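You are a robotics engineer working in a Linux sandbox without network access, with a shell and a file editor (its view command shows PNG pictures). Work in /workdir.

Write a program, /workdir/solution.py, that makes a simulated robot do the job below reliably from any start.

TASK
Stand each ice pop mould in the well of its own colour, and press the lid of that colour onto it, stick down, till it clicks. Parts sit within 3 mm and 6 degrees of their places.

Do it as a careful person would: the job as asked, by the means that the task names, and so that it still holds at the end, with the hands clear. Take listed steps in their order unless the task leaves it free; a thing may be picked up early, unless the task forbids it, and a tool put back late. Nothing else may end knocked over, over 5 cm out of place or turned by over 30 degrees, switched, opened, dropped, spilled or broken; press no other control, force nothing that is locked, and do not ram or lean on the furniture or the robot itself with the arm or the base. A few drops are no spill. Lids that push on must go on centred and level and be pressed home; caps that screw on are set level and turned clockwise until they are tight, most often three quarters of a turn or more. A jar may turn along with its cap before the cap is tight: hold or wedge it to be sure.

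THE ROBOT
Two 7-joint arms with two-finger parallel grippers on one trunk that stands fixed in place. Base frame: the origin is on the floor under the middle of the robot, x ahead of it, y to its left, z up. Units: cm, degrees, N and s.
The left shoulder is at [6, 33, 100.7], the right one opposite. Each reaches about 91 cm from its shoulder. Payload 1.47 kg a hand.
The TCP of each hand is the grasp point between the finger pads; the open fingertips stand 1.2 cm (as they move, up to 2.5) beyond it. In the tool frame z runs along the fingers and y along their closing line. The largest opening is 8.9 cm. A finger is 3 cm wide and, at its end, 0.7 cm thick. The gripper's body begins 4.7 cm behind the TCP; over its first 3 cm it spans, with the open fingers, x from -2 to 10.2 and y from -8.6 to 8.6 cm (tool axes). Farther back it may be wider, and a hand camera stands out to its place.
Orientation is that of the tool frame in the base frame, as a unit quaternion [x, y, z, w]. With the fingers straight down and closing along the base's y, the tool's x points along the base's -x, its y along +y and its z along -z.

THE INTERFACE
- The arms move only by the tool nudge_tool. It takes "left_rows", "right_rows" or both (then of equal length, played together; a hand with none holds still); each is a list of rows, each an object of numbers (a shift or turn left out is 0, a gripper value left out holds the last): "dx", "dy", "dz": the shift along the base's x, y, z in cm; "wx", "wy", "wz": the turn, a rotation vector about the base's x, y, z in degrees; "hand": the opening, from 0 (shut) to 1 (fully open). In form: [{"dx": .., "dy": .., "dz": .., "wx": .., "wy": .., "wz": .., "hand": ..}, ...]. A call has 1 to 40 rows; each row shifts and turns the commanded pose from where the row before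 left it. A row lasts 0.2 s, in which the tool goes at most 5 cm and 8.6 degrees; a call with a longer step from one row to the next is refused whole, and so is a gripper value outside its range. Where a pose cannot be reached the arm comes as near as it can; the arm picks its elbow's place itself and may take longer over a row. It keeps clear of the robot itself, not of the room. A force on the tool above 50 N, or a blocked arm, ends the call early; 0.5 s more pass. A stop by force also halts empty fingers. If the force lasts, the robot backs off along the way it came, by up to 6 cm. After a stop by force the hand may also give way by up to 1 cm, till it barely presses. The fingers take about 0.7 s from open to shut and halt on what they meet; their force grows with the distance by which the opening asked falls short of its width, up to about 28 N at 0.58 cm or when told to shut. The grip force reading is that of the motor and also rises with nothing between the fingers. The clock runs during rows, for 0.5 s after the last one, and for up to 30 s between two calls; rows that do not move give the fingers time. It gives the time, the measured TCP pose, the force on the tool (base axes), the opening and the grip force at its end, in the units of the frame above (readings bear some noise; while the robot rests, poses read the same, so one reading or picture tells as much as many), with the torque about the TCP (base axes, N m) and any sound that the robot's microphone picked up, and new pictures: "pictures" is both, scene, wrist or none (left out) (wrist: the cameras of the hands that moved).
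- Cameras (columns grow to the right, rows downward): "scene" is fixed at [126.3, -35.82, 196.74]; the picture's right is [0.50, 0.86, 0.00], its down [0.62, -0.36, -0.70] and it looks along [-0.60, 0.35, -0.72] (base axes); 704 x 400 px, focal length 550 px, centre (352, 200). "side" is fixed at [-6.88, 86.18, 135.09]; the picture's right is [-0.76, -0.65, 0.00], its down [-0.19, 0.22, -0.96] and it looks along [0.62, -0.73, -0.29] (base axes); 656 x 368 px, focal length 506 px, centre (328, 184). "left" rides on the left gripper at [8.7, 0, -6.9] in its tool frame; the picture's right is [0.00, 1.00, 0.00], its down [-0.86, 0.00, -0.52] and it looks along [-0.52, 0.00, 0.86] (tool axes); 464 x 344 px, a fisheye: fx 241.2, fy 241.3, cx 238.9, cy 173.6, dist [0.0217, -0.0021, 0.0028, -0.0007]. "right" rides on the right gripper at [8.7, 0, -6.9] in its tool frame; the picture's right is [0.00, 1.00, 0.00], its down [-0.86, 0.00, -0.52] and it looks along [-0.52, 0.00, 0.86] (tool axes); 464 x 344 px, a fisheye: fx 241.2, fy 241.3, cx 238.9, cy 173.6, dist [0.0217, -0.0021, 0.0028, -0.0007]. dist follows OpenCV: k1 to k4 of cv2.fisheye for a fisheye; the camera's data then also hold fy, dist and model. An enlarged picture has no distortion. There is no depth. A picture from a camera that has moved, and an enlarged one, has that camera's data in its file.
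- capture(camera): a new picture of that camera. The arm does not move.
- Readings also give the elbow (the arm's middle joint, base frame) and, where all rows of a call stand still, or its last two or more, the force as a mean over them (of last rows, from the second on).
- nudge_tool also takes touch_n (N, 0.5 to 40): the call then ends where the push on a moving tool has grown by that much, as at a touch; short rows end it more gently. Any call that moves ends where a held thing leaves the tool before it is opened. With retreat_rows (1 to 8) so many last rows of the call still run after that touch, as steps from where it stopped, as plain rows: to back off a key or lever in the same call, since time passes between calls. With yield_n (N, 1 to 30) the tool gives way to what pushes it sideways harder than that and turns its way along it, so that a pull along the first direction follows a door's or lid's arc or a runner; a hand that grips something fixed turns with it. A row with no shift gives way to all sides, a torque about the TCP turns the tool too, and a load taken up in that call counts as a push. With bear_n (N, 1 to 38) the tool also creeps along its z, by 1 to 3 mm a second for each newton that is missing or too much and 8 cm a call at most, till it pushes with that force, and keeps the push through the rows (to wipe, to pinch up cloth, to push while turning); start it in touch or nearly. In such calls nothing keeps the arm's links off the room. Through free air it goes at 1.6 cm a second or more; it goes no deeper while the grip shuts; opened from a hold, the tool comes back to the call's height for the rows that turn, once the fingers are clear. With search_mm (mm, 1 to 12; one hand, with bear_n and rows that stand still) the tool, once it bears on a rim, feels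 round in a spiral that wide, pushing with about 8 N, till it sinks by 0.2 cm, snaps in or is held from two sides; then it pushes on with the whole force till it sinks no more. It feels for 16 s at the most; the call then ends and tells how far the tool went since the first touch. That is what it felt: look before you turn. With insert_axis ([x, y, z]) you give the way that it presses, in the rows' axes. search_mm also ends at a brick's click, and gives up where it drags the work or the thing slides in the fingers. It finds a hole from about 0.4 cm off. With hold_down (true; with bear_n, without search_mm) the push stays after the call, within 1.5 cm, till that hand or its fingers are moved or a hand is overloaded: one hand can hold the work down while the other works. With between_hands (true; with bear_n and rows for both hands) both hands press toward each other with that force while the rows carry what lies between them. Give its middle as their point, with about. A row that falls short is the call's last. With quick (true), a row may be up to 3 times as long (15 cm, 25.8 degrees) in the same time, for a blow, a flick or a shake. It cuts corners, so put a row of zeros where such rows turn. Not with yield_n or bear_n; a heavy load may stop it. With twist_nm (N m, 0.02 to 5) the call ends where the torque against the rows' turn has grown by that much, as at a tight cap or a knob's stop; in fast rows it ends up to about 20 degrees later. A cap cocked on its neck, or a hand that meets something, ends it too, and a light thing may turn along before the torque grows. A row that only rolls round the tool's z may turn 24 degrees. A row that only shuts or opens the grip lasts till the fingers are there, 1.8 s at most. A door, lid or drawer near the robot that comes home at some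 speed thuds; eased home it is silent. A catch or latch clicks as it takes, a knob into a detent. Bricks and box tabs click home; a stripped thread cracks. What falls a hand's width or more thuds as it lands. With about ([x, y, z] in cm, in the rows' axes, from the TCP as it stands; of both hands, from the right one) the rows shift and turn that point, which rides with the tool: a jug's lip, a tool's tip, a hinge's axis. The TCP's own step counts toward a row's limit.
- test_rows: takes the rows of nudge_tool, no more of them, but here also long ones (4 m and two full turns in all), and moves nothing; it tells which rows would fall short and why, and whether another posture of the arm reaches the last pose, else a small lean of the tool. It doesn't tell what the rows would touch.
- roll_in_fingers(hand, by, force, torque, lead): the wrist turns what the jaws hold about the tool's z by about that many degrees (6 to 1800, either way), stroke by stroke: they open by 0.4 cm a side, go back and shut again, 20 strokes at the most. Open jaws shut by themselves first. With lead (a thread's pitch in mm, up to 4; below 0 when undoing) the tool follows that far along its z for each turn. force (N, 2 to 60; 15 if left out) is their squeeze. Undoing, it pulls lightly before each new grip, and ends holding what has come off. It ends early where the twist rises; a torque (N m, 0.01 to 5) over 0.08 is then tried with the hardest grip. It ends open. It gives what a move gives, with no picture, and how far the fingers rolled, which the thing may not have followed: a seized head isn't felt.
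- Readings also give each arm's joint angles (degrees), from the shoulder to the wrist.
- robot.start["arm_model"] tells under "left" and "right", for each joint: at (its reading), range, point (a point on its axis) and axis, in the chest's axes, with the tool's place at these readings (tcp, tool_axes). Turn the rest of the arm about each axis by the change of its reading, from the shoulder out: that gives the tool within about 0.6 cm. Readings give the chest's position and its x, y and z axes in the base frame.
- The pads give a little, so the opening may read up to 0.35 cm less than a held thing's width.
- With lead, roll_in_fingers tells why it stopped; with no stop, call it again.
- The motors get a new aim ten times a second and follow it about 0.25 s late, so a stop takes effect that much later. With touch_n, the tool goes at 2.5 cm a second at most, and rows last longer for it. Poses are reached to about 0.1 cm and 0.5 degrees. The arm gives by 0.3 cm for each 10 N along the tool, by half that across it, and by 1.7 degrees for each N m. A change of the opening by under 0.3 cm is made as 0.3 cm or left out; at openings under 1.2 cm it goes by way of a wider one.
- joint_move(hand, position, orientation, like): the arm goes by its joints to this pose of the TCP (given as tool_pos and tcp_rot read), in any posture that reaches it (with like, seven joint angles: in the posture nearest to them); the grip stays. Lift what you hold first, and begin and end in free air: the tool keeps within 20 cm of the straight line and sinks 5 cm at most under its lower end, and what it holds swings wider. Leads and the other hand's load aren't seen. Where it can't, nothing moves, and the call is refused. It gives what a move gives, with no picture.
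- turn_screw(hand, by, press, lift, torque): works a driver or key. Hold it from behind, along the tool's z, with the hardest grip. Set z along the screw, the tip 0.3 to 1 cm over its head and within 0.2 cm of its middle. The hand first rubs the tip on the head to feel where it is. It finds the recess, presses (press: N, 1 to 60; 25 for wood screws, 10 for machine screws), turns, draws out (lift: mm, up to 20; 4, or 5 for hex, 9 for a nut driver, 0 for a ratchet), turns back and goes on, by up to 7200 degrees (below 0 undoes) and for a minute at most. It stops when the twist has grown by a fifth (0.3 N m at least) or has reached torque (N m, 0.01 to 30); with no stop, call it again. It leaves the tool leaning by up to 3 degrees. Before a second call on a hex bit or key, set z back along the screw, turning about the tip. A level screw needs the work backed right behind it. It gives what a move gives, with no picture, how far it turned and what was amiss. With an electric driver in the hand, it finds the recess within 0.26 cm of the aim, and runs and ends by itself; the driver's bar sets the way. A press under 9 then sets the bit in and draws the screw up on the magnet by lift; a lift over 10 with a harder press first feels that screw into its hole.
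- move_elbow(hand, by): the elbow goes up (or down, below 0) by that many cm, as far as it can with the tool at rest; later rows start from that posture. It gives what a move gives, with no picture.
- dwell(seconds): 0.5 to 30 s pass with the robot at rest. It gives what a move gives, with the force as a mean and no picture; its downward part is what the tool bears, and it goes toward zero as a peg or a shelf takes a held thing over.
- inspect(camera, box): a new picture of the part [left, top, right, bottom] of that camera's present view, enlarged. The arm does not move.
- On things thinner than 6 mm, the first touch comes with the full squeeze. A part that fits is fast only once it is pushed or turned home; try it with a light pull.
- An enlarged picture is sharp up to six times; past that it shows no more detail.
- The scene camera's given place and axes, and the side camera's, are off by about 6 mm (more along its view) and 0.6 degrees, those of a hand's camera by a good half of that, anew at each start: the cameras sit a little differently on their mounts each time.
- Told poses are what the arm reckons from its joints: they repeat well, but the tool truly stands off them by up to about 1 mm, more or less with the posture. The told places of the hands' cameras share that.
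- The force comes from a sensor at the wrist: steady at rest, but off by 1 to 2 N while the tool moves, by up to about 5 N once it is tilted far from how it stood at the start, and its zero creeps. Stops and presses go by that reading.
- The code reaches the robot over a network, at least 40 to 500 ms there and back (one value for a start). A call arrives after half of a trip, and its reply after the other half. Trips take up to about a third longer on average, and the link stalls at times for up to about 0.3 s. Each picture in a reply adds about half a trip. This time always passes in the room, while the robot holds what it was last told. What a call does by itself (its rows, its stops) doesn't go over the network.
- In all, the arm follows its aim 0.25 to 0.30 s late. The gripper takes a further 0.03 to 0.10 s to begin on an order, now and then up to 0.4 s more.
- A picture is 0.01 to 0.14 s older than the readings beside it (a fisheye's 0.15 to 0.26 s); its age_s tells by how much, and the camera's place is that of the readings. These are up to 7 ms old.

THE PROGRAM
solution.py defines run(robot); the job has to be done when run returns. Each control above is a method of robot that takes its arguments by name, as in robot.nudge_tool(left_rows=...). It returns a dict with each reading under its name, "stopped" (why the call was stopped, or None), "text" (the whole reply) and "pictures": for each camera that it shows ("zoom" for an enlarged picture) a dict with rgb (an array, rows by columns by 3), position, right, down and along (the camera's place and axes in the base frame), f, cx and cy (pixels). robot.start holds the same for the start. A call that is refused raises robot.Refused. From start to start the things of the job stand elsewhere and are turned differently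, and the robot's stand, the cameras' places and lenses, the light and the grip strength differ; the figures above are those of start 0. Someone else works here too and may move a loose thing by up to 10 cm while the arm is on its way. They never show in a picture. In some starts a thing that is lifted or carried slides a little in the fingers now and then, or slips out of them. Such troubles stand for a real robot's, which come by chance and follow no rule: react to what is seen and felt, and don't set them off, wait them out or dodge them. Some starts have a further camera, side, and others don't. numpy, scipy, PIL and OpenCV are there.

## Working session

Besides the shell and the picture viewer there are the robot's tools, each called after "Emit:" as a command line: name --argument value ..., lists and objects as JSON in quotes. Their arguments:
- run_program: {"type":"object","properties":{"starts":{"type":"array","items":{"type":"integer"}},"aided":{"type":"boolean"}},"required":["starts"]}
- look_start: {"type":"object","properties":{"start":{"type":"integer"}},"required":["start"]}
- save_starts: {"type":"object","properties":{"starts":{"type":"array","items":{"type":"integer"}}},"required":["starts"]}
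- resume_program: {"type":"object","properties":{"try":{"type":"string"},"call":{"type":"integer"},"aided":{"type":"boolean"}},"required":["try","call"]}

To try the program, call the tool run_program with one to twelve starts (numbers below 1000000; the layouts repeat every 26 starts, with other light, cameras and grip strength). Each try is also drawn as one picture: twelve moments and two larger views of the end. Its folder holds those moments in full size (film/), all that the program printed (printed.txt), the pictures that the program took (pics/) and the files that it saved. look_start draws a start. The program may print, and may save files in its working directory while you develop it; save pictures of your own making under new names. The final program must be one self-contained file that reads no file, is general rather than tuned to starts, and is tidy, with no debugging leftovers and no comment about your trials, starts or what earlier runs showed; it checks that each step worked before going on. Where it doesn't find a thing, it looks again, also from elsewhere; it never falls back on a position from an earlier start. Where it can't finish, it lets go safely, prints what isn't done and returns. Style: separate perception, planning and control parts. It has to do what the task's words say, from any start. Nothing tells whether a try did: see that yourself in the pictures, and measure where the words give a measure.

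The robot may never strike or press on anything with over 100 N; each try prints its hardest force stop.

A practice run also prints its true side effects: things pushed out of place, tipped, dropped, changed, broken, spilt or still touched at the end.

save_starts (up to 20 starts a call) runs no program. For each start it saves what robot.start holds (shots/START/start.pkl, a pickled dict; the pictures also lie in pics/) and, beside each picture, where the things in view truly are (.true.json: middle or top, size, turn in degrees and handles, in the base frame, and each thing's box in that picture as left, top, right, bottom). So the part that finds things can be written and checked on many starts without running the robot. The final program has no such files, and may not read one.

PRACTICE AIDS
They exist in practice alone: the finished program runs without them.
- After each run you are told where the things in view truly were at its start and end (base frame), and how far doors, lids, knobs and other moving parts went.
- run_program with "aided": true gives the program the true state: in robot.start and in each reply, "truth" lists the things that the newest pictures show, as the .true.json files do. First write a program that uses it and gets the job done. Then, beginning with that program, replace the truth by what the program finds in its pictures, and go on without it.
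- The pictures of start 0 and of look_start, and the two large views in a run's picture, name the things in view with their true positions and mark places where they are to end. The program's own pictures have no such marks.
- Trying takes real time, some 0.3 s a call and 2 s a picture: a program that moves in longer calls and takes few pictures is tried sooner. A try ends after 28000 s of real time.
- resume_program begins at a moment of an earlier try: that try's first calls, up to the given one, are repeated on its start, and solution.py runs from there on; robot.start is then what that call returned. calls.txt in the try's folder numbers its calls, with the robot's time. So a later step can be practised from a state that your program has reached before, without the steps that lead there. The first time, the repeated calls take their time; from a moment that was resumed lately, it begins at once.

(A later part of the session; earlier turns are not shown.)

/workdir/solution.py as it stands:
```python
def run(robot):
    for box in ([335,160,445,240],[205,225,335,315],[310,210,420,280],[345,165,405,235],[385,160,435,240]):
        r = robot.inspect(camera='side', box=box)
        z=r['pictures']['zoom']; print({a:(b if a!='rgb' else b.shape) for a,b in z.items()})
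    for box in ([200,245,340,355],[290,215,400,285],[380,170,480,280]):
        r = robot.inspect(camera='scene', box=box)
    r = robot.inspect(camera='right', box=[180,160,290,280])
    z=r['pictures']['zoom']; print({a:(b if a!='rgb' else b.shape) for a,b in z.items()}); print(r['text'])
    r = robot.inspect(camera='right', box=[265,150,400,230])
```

Emit:
run_program --starts '[0]'

```text
start 0: the program ran to its end; ended at 6 s after 10 calls; force stops 0; side effects: none; picture: runs/004_start0/film.png
truly, at the start (base frame, cm): 
truly, at the end (base frame, cm): 
{'position': array([ -6.88,  86.18, 135.09]), 'right': array([-0.763 , -0.6464,  0.    ]), 'down': array([-0.1859,  0.2194, -0.9578]), 'along': array([ 0.6191, -0.7308, -0.2875]), 'f': 2325.5, 'cx': 42.8, 'cy': 110.4, 'age_s': 0.072, 'rgb': (368, 656, 3)}
{'position': array([ -6.88,  86.18, 135.09]), 'right': array([-0.763 , -0.6464,  0.    ]), 'down': array([-0.1859,  0.2194, -0.9578]), 'along': array([ 0.6191, -0.7308, -0.2875]), 'f': 2067.1, 'cx': 565.2, 'cy': -167.6, 'age_s': 0.122, 'rgb': (368, 656, 3)}
{'position': array([ -6.88,  86.18, 135.09]), 'right': array([-0.763 , -0.6464,  0.    ]), 'down': array([-0.1859,  0.2194, -0.9578]), 'along': array([ 0.6191, -0.7308, -0.2875]), 'f': 2657.7, 'cx': 133.5, 'cy': -136.7, 'age_s': 0.094, 'rgb': (368, 656, 3)}
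{'position': array([ -6.88,  86.18, 135.09]), 'right': array([-0.763 , -0.6464,  0.    ]), 'down': array([-0.1859,  0.2194, -0.9578]), 'along': array([ 0.6191, -0.7308, -0.2875]), 'f': 2657.7, 'cx': 80.9, 'cy': 99.9, 'age_s': 0.101, 'rgb': (368, 656, 3)}
{'position': array([ -6.88,  86.18, 135.09]), 'right': array([-0.763 , -0.6464,  0.    ]), 'down': array([-0.1859,  0.2194, -0.9578]), 'along': array([ 0.6191, -0.7308, -0.2875]), 'f': 2325.5, 'cx': -49.2, 'cy': 110.4, 'age_s': 0.09, 'rgb': (368, 656, 3)}
{'position': array([ 28.77, -11.37, 125.09]), 'right': array([-1.e-04,  1.e+00,  1.e-04]), 'down': array([ 0.8557, -0.    ,  0.5175]), 'along': array([ 5.175e-01,  1.000e-04, -8.557e-01]), 'f': 864.6, 'cx': 247.4, 'cy': 49.3, 'age_s': 0.177, 'rgb': (464, 464, 3)}
3.58 times; it has an f, cx and cy of its own
```

```bash
cd /workdir; ls runs/004_start0/pics; cat > dev/mont.py <<'E'
import sys
from PIL import Image
def mont(files,out,cols=2,scale=1.0):
    ims=[Image.open(f).convert('RGB') for f in files]
    if scale!=1: ims=[i.resize((int(i.width*scale),int(i.height*scale)),Image.LANCZOS) for i in ims]
    w=max(i.width for i in ims);h=max(i.height for i in ims)
    W=Image.new('RGB',(w*cols,h*((len(ims)+cols-1)//cols)))
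    for k,i in enumerate(ims): W.paste(i,((k%cols)*w,(k//cols)*h))
    W.save(out)
if __name__=='__main__':
    mont(sys.argv[4:],sys.argv[1],int(sys.argv[2]),float(sys.argv[3]))
E
python3 dev/mont.py tmp/m.png 2 1 runs/004_start0/pics/00[1-8]*.png
```

```text
000_left.json
000_left.png
000_right.json
000_right.png
000_scene.json
000_scene.png
000_side.json
000_side.png
001_zoom.json
001_zoom.png
002_zoom.json
002_zoom.png
003_zoom.json
003_zoom.png
004_zoom.json
004_zoom.png
005_zoom.json
005_zoom.png
006_zoom.json
006_zoom.png
007_zoom.json
007_zoom.png
008_zoom.json
008_zoom.png
009_zoom.json
009_zoom.png
011_zoom.json
011_zoom.png
```

View /workdir/tmp/m.png

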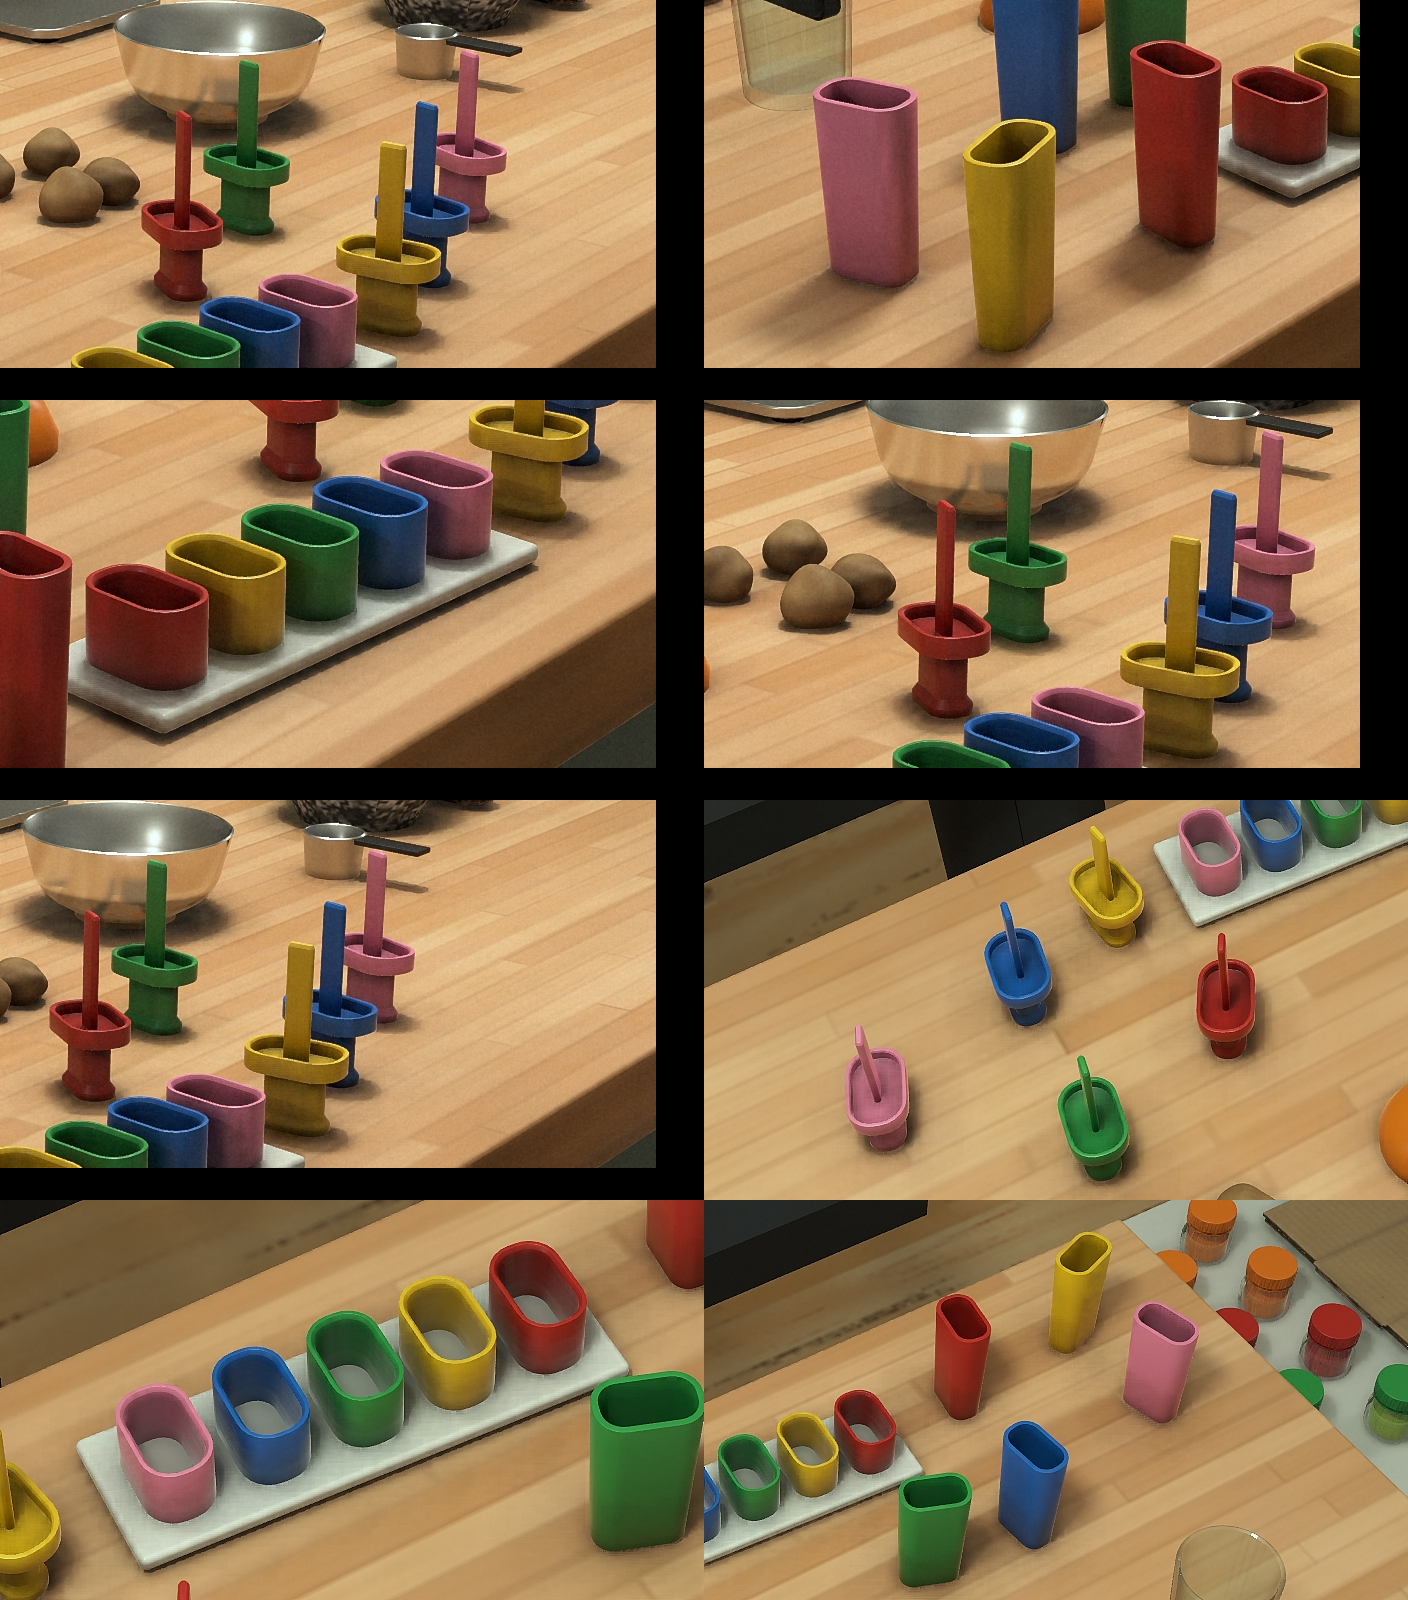

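```bash
cd /workdir; cat > dev/g.py <<'E'
import json, numpy as np, cv2
from PIL import Image
def load(p):
    p=p.replace('.png','').replace('.json','')
    c=json.load(open(p+'.json'))
    for k in ('position','right','down','along'): c[k]=np.array(c[k],float)
    c['rgb']=np.array(Image.open(p+'.png').convert('RGB'))
    return c
def ray(c,u,v):
    x=(u-c['cx'])/c['f']; y=(v-c['cy'])/c.get('fy',c['f'])
    if c.get('model')=='fisheye':
        x,y=cv2.fisheye.undistortPoints(np.array([[[x,y]]],float),np.eye(3),np.array(c['dist'],float))[0,0]
    d=c['along']+x*c['right']+y*c['down']
    return c['position'],d/np.linalg.norm(d)
def tri(*rs):
    A=np.zeros((3,3));b=np.zeros(3)
    for o,d in rs:
        M=np.eye(3)-np.outer(d,d);A+=M;b+=M@o
    p=np.linalg.solve(A,b)
    return p.round(2),[round(float(np.linalg.norm(np.cross(p-o,d))),2) for o,d in rs]
def onz(r,z):
    o,d=r; return (o+d*(z-o[2])/d[2]).round(2)
E
cat > tmp/a.py <<'E'
import sys; sys.path.insert(0,'dev')
from g import *
P='runs/004_start0/pics/'
s1,s2,s3,s4,s5,c6,c7,c8=[load(P+f'00{i}_zoom') for i in range(1,9)]
print('stick tips')
for n,a,b in [('red',(947-704,103),(1222-704,136)),('green',(1020-704,45),(1083-704,260)),('yellow',(1185-704,138),(1097-704,29)),('blue',(1223-704,92),(1005-704,106)),('pink',(1272-704,33),(860-704,229))]:
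    print(n,tri(ray(s4,*a),ray(c6,*b)))
print('stick root red',tri(ray(s4,945-704,233),ray(c6,1225-704,205)))
print('mould tops')
for n,a,b in [('pink',(865-704,92),(1167-704,123)),('yellow',(1010-704,143),(1085-704,52)),('red',(1176-704,58),(964-704,118))]:
    print(n,tri(ray(s2,*a),ray(c8,*b)))
print('wells')
for n,a,b in [('red',(147,188),(538,85)),('pink',(436,70),(165,230)),('green',(299,125),(355,156))]:
    print(n,tri(ray(s3,*a),ray(c7,*b)))
print('plate corner',tri(ray(s3,535,145),ray(c7,80,245)))
E
python3 tmp/a.py;  python3 dev/mont.py tmp/m.png 2 1.3 runs/004_start0/pics/009*.png runs/004_start0/pics/011*.png
```

```text
stick tips
red (array([ 62.5 ,  -7.43, 100.09]), [0.16, 0.16])
green (array([ 66.  , -18.05,  99.96]), [0.15, 0.15])
yellow (array([ 51.52, -10.31, 100.01]), [0.25, 0.25])
blue (array([ 54.04, -17.57,  99.98]), [0.22, 0.22])
pink (array([ 57.72, -28.14,  99.94]), [0.12, 0.12])
stick root red (array([62.81, -7.78, 93.61]), [0.11, 0.11])
mould tops
pink (array([58.86, 34.89, 98.97]), [0.3, 0.3])
yellow (array([50.47, 34.24, 98.93]), [0.32, 0.32])
red (array([51.5 , 23.27, 98.85]), [0.3, 0.3])
wells
red (array([52.54, 14.83, 94.44]), [0.27, 0.27])
pink (array([51.39, -2.77, 94.32]), [0.21, 0.21])
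green (array([51.99,  6.01, 94.4 ]), [0.26, 0.26])
plate corner (array([47.88, -5.24, 91.05]), [0.19, 0.19])
```

View /workdir/tmp/m.png

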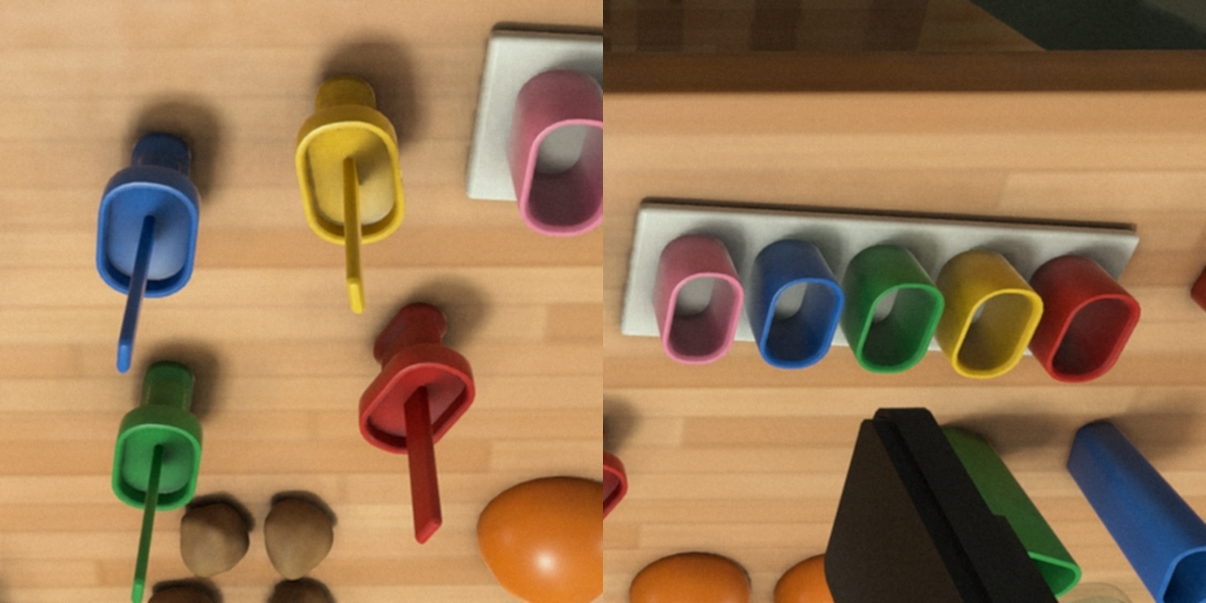

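```bash
cd /workdir; cat > dev/lib0.py <<'E'
import numpy as np, cv2, pickle
from scipy.spatial.transform import Rotation as Rot
DOWN=np.diag([-1.,1,-1])
def rz(a): return Rot.from_euler('z',a,degrees=True).as_matrix()
def ry(a): return Rot.from_euler('y',a,degrees=True).as_matrix()
def rx(a): return Rot.from_euler('x',a,degrees=True).as_matrix()
class Rig:
    def __init__(s,robot): s.r=robot; s.last=dict(robot.start); s.shots=[]
    def upd(s,r): s.last.update({k:v for k,v in r.items() if k!='pictures'}); return r
    def pose(s,h): return np.array(s.last[h+'_tool_pos'],float),Rot.from_quat(s.last[h+'_tcp_rot']).as_matrix()
    def rows(s,h,p,R,hand=None,v=4.,w=7.,n=None):
        p0,R0=s.pose(h)
        d=np.array(p,float)-p0; rv=Rot.from_matrix(R@R0.T).as_rotvec(degrees=True)
        n=n or max(1,int(np.ceil(max(np.linalg.norm(d)/v,np.linalg.norm(rv)/w))))
        row=dict(zip(('dx','dy','dz','wx','wy','wz'),map(float,np.r_[d,rv]/n)))
        if hand is not None: row['hand']=hand
        return [dict(row) for _ in range(n)]
    def go(s,h,p,R,hand=None,v=4.,w=7.,**k):
        rows=s.rows(h,p,R,hand,v,w)
        for i in range(0,len(rows),40):
            r=s.upd(s.r.nudge_tool(**{h+'_rows':rows[i:i+40]},**k))
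        p1,R1=s.pose(h)
        print(h,'go',np.round(p,2),'err',(p1-p).round(2),np.round(Rot.from_matrix(R1@R.T).as_rotvec(degrees=True),2),r['stopped'],s.last[h+'_joint angles'],s.last[h+'_wrist_force'])
        return r
    def grip(s,h,o,n=1):
        r=s.upd(s.r.nudge_tool(**{h+'_rows':[{'hand':o}]*n}))
        print(h,'grip',o,s.last[h+'_opening'],s.last[h+'_grasp_force'],s.last[h+'_wrist_force'],r['stopped'])
        return r
    def campose(s,h):
        p,R=s.pose(h)
        return p+R@np.array([8.7,0,-6.9]),R@np.array([[0,1,0],[-.8556,0,-.5176],[-.5176,0,.8556]]).T
    def px(s,h,P):
        o,C=s.campose(h); q=(np.array(P,float)-o)@C
        uv,_=cv2.fisheye.projectPoints(q.reshape(1,1,3),np.zeros(3),np.zeros(3),np.array([[241.2,0,238.9],[0,241.3,173.6],[0,0,1]]),np.array([0.0217,-0.0021,0.0028,-0.0007]))
        return uv[0,0],np.linalg.norm(q)
    def zoom(s,h,P,rad,tag=''):
        uv,d=s.px(h,P); k=241*rad/d
        box=[int(max(0,uv[0]-k)),int(max(0,uv[1]-k)),int(min(464,uv[0]+k)),int(min(344,uv[1]+k))]
        z=s.r.inspect(camera=h,box=box)['pictures']['zoom']
        s.shots.append(dict(z,hand=h,pose=s.pose(h),tag=tag,box=box)); return z
    def cap(s,h,tag=''):
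        z=s.r.capture(camera=h)['pictures'][h]
        s.shots.append(dict(z,hand=h,pose=s.pose(h) if h in('left','right') else None,tag=tag)); return z
    def save(s,n='shots.pkl'): pickle.dump(s.shots,open(n,'wb'))
    def look(s,h,P,dist,yaw,pitch,**k):
        "camera axis through P; pitch: extra tilt of the tool (positive: more horizontal view)"
        R=rz(yaw)@ry(-pitch)@DOWN
        ax=R@np.array([-.5176,0,.8556])
        p=np.array(P)-ax*dist-R@np.array([8.7,0,-6.9])
        return s.go(h,p,R,**k)
E
cat > tmp/e.py <<'E'
def run(robot):
    g=Rig(robot)
    L=[57.7,-28.1,95]
    for yaw,pitch,d in [(0,-25,30),(0,0,28),(60,0,28),(-60,0,28),(90,15,30),(30,25,30)]:
        g.look('right',L,d,yaw,pitch); g.zoom('right',L,6,'lid')
    g.look('right',[54,-10,105],35,0,0)
    W=[52,6,94]
    for yaw,pitch,d in [(0,-25,32),(0,0,30),(60,0,30),(90,0,30)]:
        g.look('right',W,d,yaw,pitch); g.zoom('right',W,6,'well')
    g.cap('right')
    g.go('right',[40,-30,120],DOWN)
    M=[58.9,34.9,95]
    for yaw,pitch,d in [(0,-25,30),(0,0,28),(-60,0,28),(-100,15,30),(-60,35,30)]:
        g.look('left',M,d,yaw,pitch); g.zoom('left',M,6,'mould')
    g.look('left',[52,15,110],35,0,0)
    for yaw,pitch,d in [(0,-25,32),(-60,0,30)]:
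        g.look('left',W,d,yaw,pitch); g.zoom('left',W,6,'well')
    g.cap('left')
    g.save()
E
cat dev/lib0.py tmp/e.py > solution.py
```

```text
(no output)
```

Emit:
run_program --starts '[0]'

```text
start 0: the program ran to its end; ended at 68 s after 39 calls; force stops 0; side effects: none; picture: runs/005_start0/film.png
truly, at the start (base frame, cm): 
truly, at the end (base frame, cm): 
] [-0.3, 0.4, 0.0]
right go [ 54.8  -23.08 112.06] err [-0.11 -0.07 -0.04] [-0.06 -0.1  -0.26] None [151.1, -78.9, -41.1, 78.9, -86.0, 139.6, -62.9] [-0.1, 0.2, 0.0]
right go [ 57.7  -39.55 111.36] err [-0.96  5.24  0.06] [ -1.82   6.94 -48.86] None [137.0, -87.8, -33.9, 83.8, -87.4, 135.2, -175.2] [-0.2, 0.5, 0.2]
right go [ 45.47 -35.16 109.12] err [ 0.01 -0.04 -0.03] [-0.09 -0.13  0.  ] None [122.9, -108.1, -23.8, 125.3, -81.9, 132.4, -153.4] [-0.1, 0.9, 0.1]
right go [ 44.58 -10.   128.05] err [0.01 0.01 0.04] [0.11 0.   0.  ] None [175.1, -32.6, -87.5, 37.4, -47.4, 133.1, -128.7] [-0.1, 0.3, 0.1]
right go [ 53.53   6.   115.88] err [ -8.85 -15.69  11.9 ] [ 2.000e-02 -2.443e+01  1.100e-01] None [176.4, -30.6, -95.4, 37.0, -41.8, 131.5, -130.5] [0.0, 0.8, 0.1]
right go [ 45.17   6.   112.77] err [ 0.12 -1.89  1.64] [ 0.23 -0.11 -0.23] None [175.7, -39.1, -93.6, 64.4, -41.3, 107.2, -113.5] [0.0, 0.4, -0.1]
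right go [4.8590e+01 9.0000e-02 1.1277e+02] err [-0.03 -0.04  0.13] [0.45 0.13 0.16] None [167.3, -46.3, -83.4, 68.4, -49.3, 109.1, -174.5] [0.3, 0.7, 0.2]
right go [ 52.    -0.83 112.77] err [-2.67  0.62  0.06] [  0.24   0.24 -23.1 ] None [175.2, -63.7, -61.3, 64.5, -74.4, 125.2, -175.2] [0.1, 0.3, 0.2]
right go [ 40 -30 120] err [-0.01  0.03 -0.02] [-0.23  0.   -0.23] None [124.9, -66.8, -35.6, 91.1, -52.7, 137.8, -114.8] [0.0, 0.3, 0.1]
left go [ 60.64  34.9  114.9 ] err [-5.43  5.15  0.19] [ 0.   -4.96  0.  ] None [-9.8, 42.2, 12.6, 22.2, -11.6, 136.0, 174.2] [0.0, 0.4, 0.0]
left go [ 53.11  34.9  112.06] err [0.28 0.67 0.4 ] [-0.11  2.52  0.11] None [31.1, 3.5, -35.8, 87.1, 1.9, 92.5, 175.5] [-0.5, 0.3, 0.0]
left go [ 56.    39.92 112.06] err [ 0.01 -0.02  0.02] [-0.21 -0.14 -0.16] None [23.1, 7.8, -34.5, 83.7, 4.6, 89.8, 108.7] [-0.2, -0.4, 0.4]
left go [ 60.89  46.18 111.36] err [ 0.03 -0.01  0.11] [ 0.3  -0.22 -0.2 ] None [-1.9, 32.0, -32.6, 51.9, 29.2, 108.4, 55.5] [-0.1, -0.4, 0.9]
left go [ 50.72  49.07 106.46] err [-0.08  0.01 -0.16] [-0.39  0.32  0.21] None [3.7, -1.6, -39.3, 108.1, 34.6, 79.4, 76.4] [0.0, 0.1, 0.0]
left go [ 42.58  15.   133.05] err [ 0.48  1.57 -1.31] [-0.69 -1.49 -3.21] None [-123.5, -35.6, 61.2, 32.5, 69.8, 145.3, 175.1] [-0.1, 0.2, 0.1]
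left go [ 53.53   6.   115.88] err [-9.42  9.55 13.95] [ -1.16 -23.73  -2.58] None [-129.8, -42.1, 47.7, 32.5, 89.0, 151.5, 175.2] [0.0, 0.2, 0.1]
left go [ 48.59  11.91 112.77] err [ 0.02  0.02 -0.01] [ 0.  0. -0.] None [-111.3, -78.9, 39.9, 82.2, 82.0, 140.5, 97.7] [0.0, -0.2, -0.3]
```

```bash
cd /workdir; ls runs/005_start0 runs/005_start0/pics | head -30; head -5 runs/005_start0/printed.txt; python3 dev/mont.py tmp/m.png 4 0.9 $(ls runs/005_start0/pics/*.png | grep -v /000_)
```

```text
runs/005_start0:
calls.txt
film
film.png
pics
printed.txt
shots.pkl
solution.py

runs/005_start0/pics:
000_left.json
000_left.png
000_right.json
000_right.png
000_scene.json
000_scene.png
000_side.json
000_side.png
002_zoom.json
002_zoom.png
004_zoom.json
004_zoom.png
008_zoom.json
008_zoom.png
010_zoom.json
010_zoom.png
013_zoom.json
013_zoom.png
016_zoom.json
016_zoom.png
right go [ 59.44 -28.1  114.9 ] err [-4.54  3.33  0.5 ] [-0.02 -5.19 -0.11] None [11.6, 40.9, -13.9, 24.0, 12.6, 135.3, -173.0] [0.1, 0.2, -0.3]
right go [ 51.91 -28.1  112.06] err [-0.07  0.07  0.04] [-0.23  0.34  0.23] None [13.2, -2.1, -6.8, 93.9, -0.4, 88.5, -173.7] [0.3, 0.1, -0.1]
right go [ 54.8  -33.12 112.06] err [-0.71  1.17 -0.04] [  0.36   0.07 -14.72] None [142.5, -82.7, -35.9, 82.3, -87.7, 144.1, -175.4] [-0.3, 0.4, 0.0]
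right go [ 54.8  -23.08 112.06] err [-0.11 -0.07 -0.04] [-0.06 -0.1  -0.26] None [151.1, -78.9, -41.1, 78.9, -86.0, 139.6, -62.9] [-0.1, 0.2, 0.0]
right go [ 57.7  -39.55 111.36] err [-0.96  5.24  0.06] [ -1.82   6.94 -48.86] None [137.0, -87.8, -33.9, 83.8, -87.4, 135.2, -175.2] [-0.2, 0.5, 0.2]
```

View /workdir/tmp/m.png

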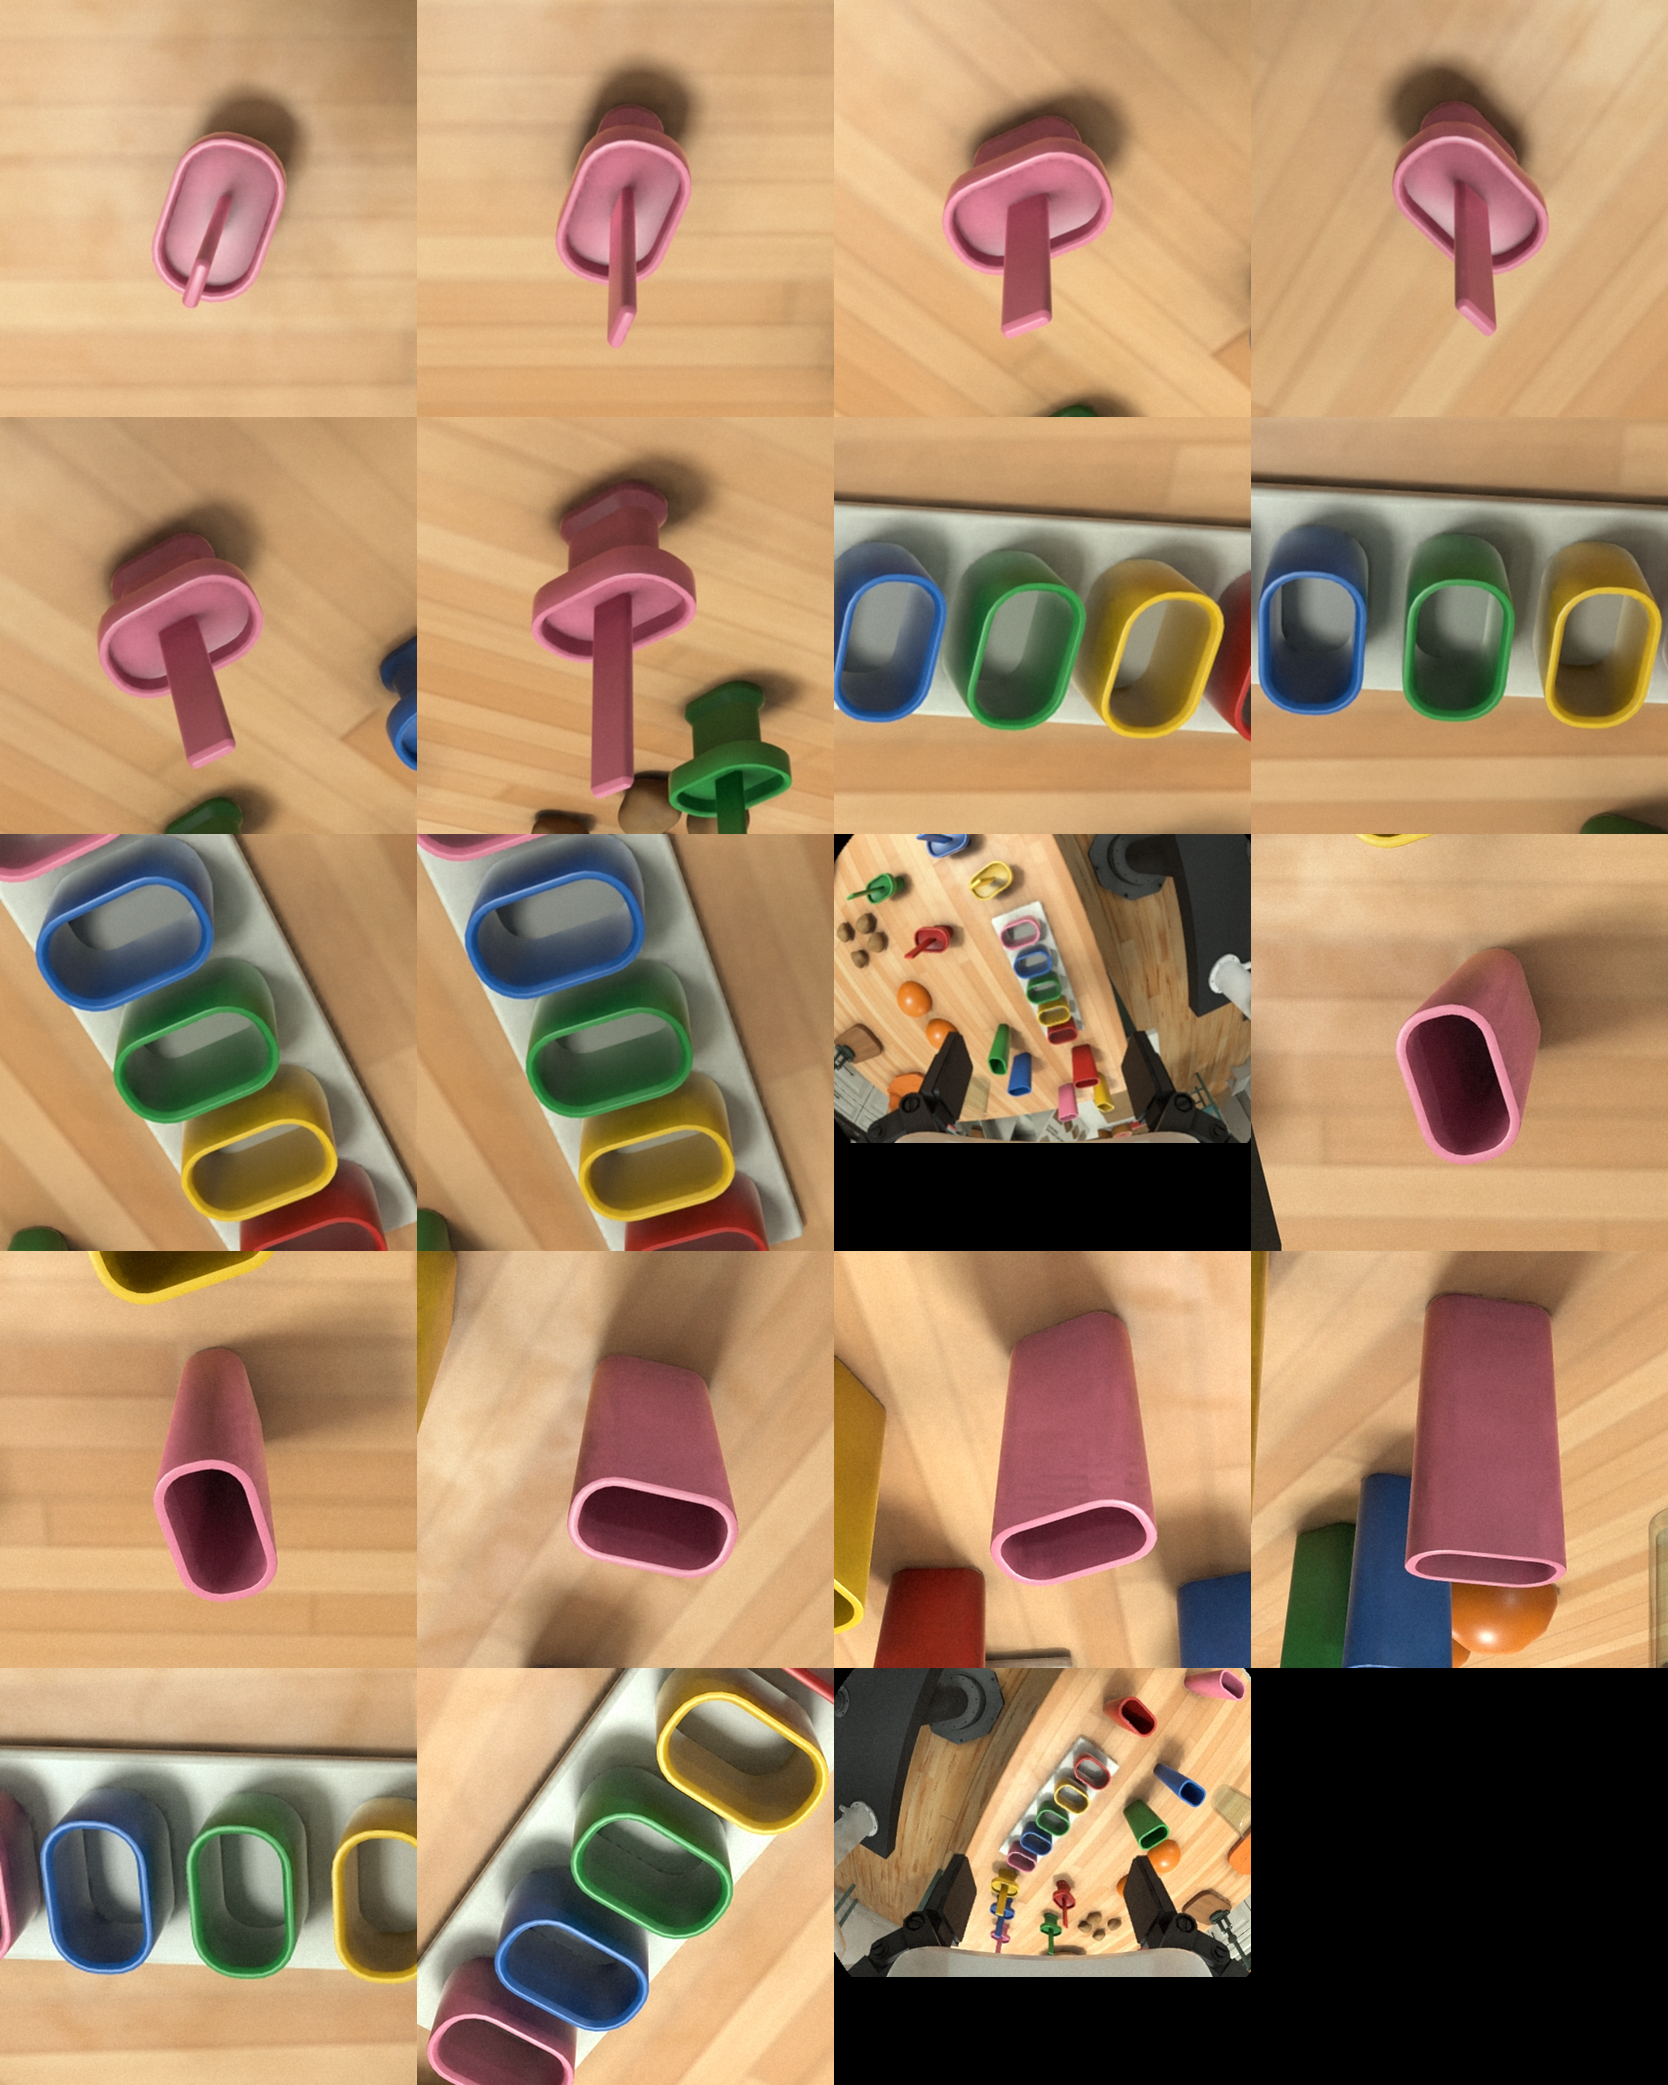

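```bash
cd /workdir
cat > dev/fit0.py <<'E'
import numpy as np, cv2, pickle
from scipy.spatial.transform import Rotation as Rot
from scipy.optimize import least_squares
from scipy.ndimage import gaussian_filter1d
NA=7
ANG=np.concatenate([np.linspace(0,np.pi/2,NA)+k*np.pi/2 for k in range(4)])
SX=np.repeat([1,-1,-1,1],NA);SY=np.repeat([1,1,-1,-1],NA)
def ring(a,b,r,z): return np.c_[SX*(a-r)+r*np.cos(ANG),SY*(b-r)+r*np.sin(ANG),np.full(len(ANG),z)]
N=len(ANG)
class Solid:
    def __init__(s,lo,hi,inner=None,use=True):
        s.lo,s.hi=ring(*lo),ring(*hi); s.use=use
        s.inner=None if inner is None else ring(*inner)
        s.V=np.r_[s.lo,s.hi] if inner is None else np.r_[s.lo,s.hi,s.inner]
    def planes(s):
        n=np.cross(np.roll(s.lo,-1,0)-s.lo+np.roll(s.hi,-1,0)-s.hi,s.hi-s.lo); n/=np.linalg.norm(n,axis=1)[:,None]
        n=np.r_[n,[[0,0,-1],[0,0,1]]]
        return n,np.r_[(n[:N]*s.lo).sum(1),-s.lo[0,2],s.hi[0,2]]
    def edges(s,c):
        n,d=s.planes(); f=n@c>d; E=[]
        for i in range(N):
            j=(i+1)%N
            if f[i]!=f[N]: E.append((i,j,0))
            if f[i]!=f[N+1]: E.append((N+i,N+j,0))
            elif f[i] and s.inner is not None: E.append((N+i,N+j,1))
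            if f[i]!=f[j]: E.append((j,N+j,0))
            if s.inner is not None and f[N+1]: E.append((2*N+i,2*N+j,2))
        return E
    def hides(s,P,c,m=0.0):
        n,d=s.planes(); a=P@n.T-d-m; b=(c-P)@n.T
        with np.errstate(all='ignore'): t=-a/b
        t0=np.where(b<0,t,-np.inf).max(1); t1=np.where(b>0,t,np.inf).min(1)
        return np.maximum(t0,0.002)<np.minimum(t1,1)
def camof(sh,mount):
    C=np.array([sh['right'],sh['down'],sh['along']]).T
    if sh.get('pose') is not None:
        p,R=sh['pose']
    u,_,vt=np.linalg.svd(C); C=u@vt
    return np.array(sh['position'])+C@mount[:3],C@Rot.from_rotvec(mount[3:],degrees=True).as_matrix()
def proj(sh,cam,P):
    q=(P-cam[0])@cam[1]
    return q[:,:2]/q[:,2:]*[sh['f'],sh.get('fy',sh['f'])]+[sh['cx']-.5,sh['cy']-.5]
def measure(sh,cam,parts,rng,step=0.12):
    "parts: list of (solids,R,t). returns list of obs"
    out=[]; img=cv2.GaussianBlur(sh['rgb'].astype(np.float32),(0,0),1.0); H,W=img.shape[:2]
    for pi,(S,R,t) in enumerate(parts):
        c=(cam[0]-t)@R
        for si,s in enumerate(S):
            if not s.use: continue
            I=[]
            for i,j,k in s.edges(c):
                m=max(1,int(round(np.linalg.norm(s.V[i]-s.V[j])/step)))
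                I+=[(i,j,(q+.5)/m,k) for q in range(m)]
            I=np.array(I); i=I[:,0].astype(int); j=I[:,1].astype(int); w=I[:,2:3]; k=I[:,3].astype(int)
            P=(s.V[i]*(1-w)+s.V[j]*w)@R.T+t; T=(s.V[j]-s.V[i])@R.T; T/=np.linalg.norm(T,axis=1)[:,None]
            ok=np.ones(len(P),bool)
            for pj,(S2,R2,t2) in enumerate(parts):
                for sj,s2 in enumerate(S2):
                    if (pj,sj)!=(pi,si): ok&=~s2.hides((P-t2)@R2,(cam[0]-t2)@R2,0.03)
            uv=proj(sh,cam,P); tt=proj(sh,cam,P+.01*T)-uv; tt/=np.linalg.norm(tt,axis=1)[:,None]
            nn=np.c_[tt[:,1],-tt[:,0]]
            ctr=np.where(k[:,None]==0,s.V[:2*N].mean(0),s.hi.mean(0))@R.T+t
            nn*=np.sign(((uv-proj(sh,cam,ctr))*nn).sum(1))[:,None]
            ok&=(uv[:,0]>rng+3)&(uv[:,0]<W-rng-3)&(uv[:,1]>rng+3)&(uv[:,1]<H-rng-3)
            if not ok.any(): continue
            i,j,w,k,uv,nn,tt=i[ok],j[ok],w[ok],k[ok],uv[ok],nn[ok],tt[ok]
            o=np.arange(-rng-1,rng+1.01,.5)
            prof=0
            for e in(-2,0,2):
                g=(uv[:,None]+nn[:,None]*o[None,:,None]+e*tt[:,None]).astype(np.float32)
                prof=prof+cv2.remap(img,g[...,0],g[...,1],cv2.INTER_LINEAR,borderMode=cv2.BORDER_REPLICATE)/3
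            G=np.gradient(prof,axis=1)*2
            L=G.mean(2)
            mag=np.where(k[:,None]==0,np.linalg.norm(G,axis=2)/1.7,np.where(k[:,None]==1,-L,L))
            b=np.argmax(mag*np.exp(-.5*(o/rng)**2),1); b=np.clip(b,2,len(o)-3); r=np.arange(len(b))
            y0,y1,y2=mag[r,b-2],mag[r,b],mag[r,b+2]
            den=y0-2*y1+y2
            off=o[b]+np.clip(.5*(y0-y2)/np.minimum(den,-1e-6),-1,1)
            good=(y1>3)&(den<0)
            out.append(dict(pi=pi,si=si,i=i[good],j=j[good],w=w[good],k=k[good],nn=nn[good],uv=(uv+nn*off[:,None])[good],m=y1[good],pred=uv))
    return out
def resid(sh,cam,parts,obs):
    r=[]
    for o in obs:
        S,R,t=parts[o['pi']]; s=S[o['si']]
        P=(s.V[o['i']]*(1-o['w'])+s.V[o['j']]*o['w'])@R.T+t
        r.append(((proj(sh,cam,P)-o['uv'])*o['nn']).sum(1))
    return np.concatenate(r) if r else np.zeros(0)
def draw(sh,obs,sc=2):
    im=cv2.resize(sh['rgb'],None,fx=sc,fy=sc,interpolation=cv2.INTER_CUBIC)
    for o in obs:
        for p in o['pred']: cv2.circle(im,tuple(np.round((p+.5)*sc-.5).astype(int)),1,(0,255,255),-1)
    return im
def rz(a): return Rot.from_euler('z',a,degrees=True).as_matrix()
E
cat > tmp/f1.py <<'E'
import sys; sys.path.insert(0,'dev')
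from fit0 import *
from g import ray,tri,onz
from PIL import Image
S=pickle.load(open('runs/005_start0/shots.pkl','rb'))
k=1/.9
lid=[s for s in S if s['tag']=='lid']; mo=[s for s in S if s['tag']=='mould']; we=[s for s in S if s['tag']=='well']
print('tip',tri(ray(lid[0],195*k,285*k),ray(lid[1],(622-417)*k,327*k),ray(lid[2],(1027-834)*k,324*k),ray(lid[3],(1476-1251)*k,318*k),ray(lid[5],(612-417)*k,(786-417)*k)))
print('root',tri(ray(lid[1],(622-417)*k,200*k),ray(lid[2],(1027-834)*k,203*k),ray(lid[3],(1470-1251)*k,193*k),ray(lid[4],180*k,(624-417)*k)))
print('mtop',tri(ray(mo[0],(1460-1251)*k,(1083-834)*k),ray(mo[1],215*k,(1530-1251)*k),ray(mo[2],(654-417)*k,(1526-1251)*k),ray(mo[3],(1074-834)*k,(1541-1251)*k),ray(mo[4],(1486-1251)*k,(1567-1251)*k)))
for z in (98.5,): print(onz(ray(mo[2],(568-417)*k,(1517-1251)*k),z),onz(ray(mo[2],(738-417)*k,(1535-1251)*k),z),onz(ray(mo[2],(657-417)*k,(1484-1251)*k),z),onz(ray(mo[2],(650-417)*k,(1570-1251)*k),z))
print('well',tri(ray(we[1],(1458-1251)*k,(650-417)*k),ray(we[2],196*k,(1063-834)*k),ray(we[0],(1027-834)*k,(655-417)*k)))
print(onz(ray(lid[1],(640-417)*k,141*k),94.3),onz(ray(lid[1],(604-417)*k,279*k),94.3))
E
python3 tmp/f1.py
```

```text
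tip (array([ 58.29, -28.2 ,  99.93]), [0.1, 0.02, 0.07, 0.15, 0.04])
root (array([ 58.26, -28.22,  93.7 ]), [0.05, 0.16, 0.21, 0.08])
mtop (array([59.6 , 35.08, 98.07]), [0.27, 0.12, 0.13, 0.2, 0.12])
[57.45 34.53 98.5 ] [61.63 36.26 98.5 ] [58.95 36.57 98.5 ] [60.2  34.09 98.5 ]
well (array([52.58,  5.96, 94.28]), [0.03, 0.12, 0.1])
[ 55.86 -27.73  94.3 ] [ 60.81 -28.84  94.3 ]
```

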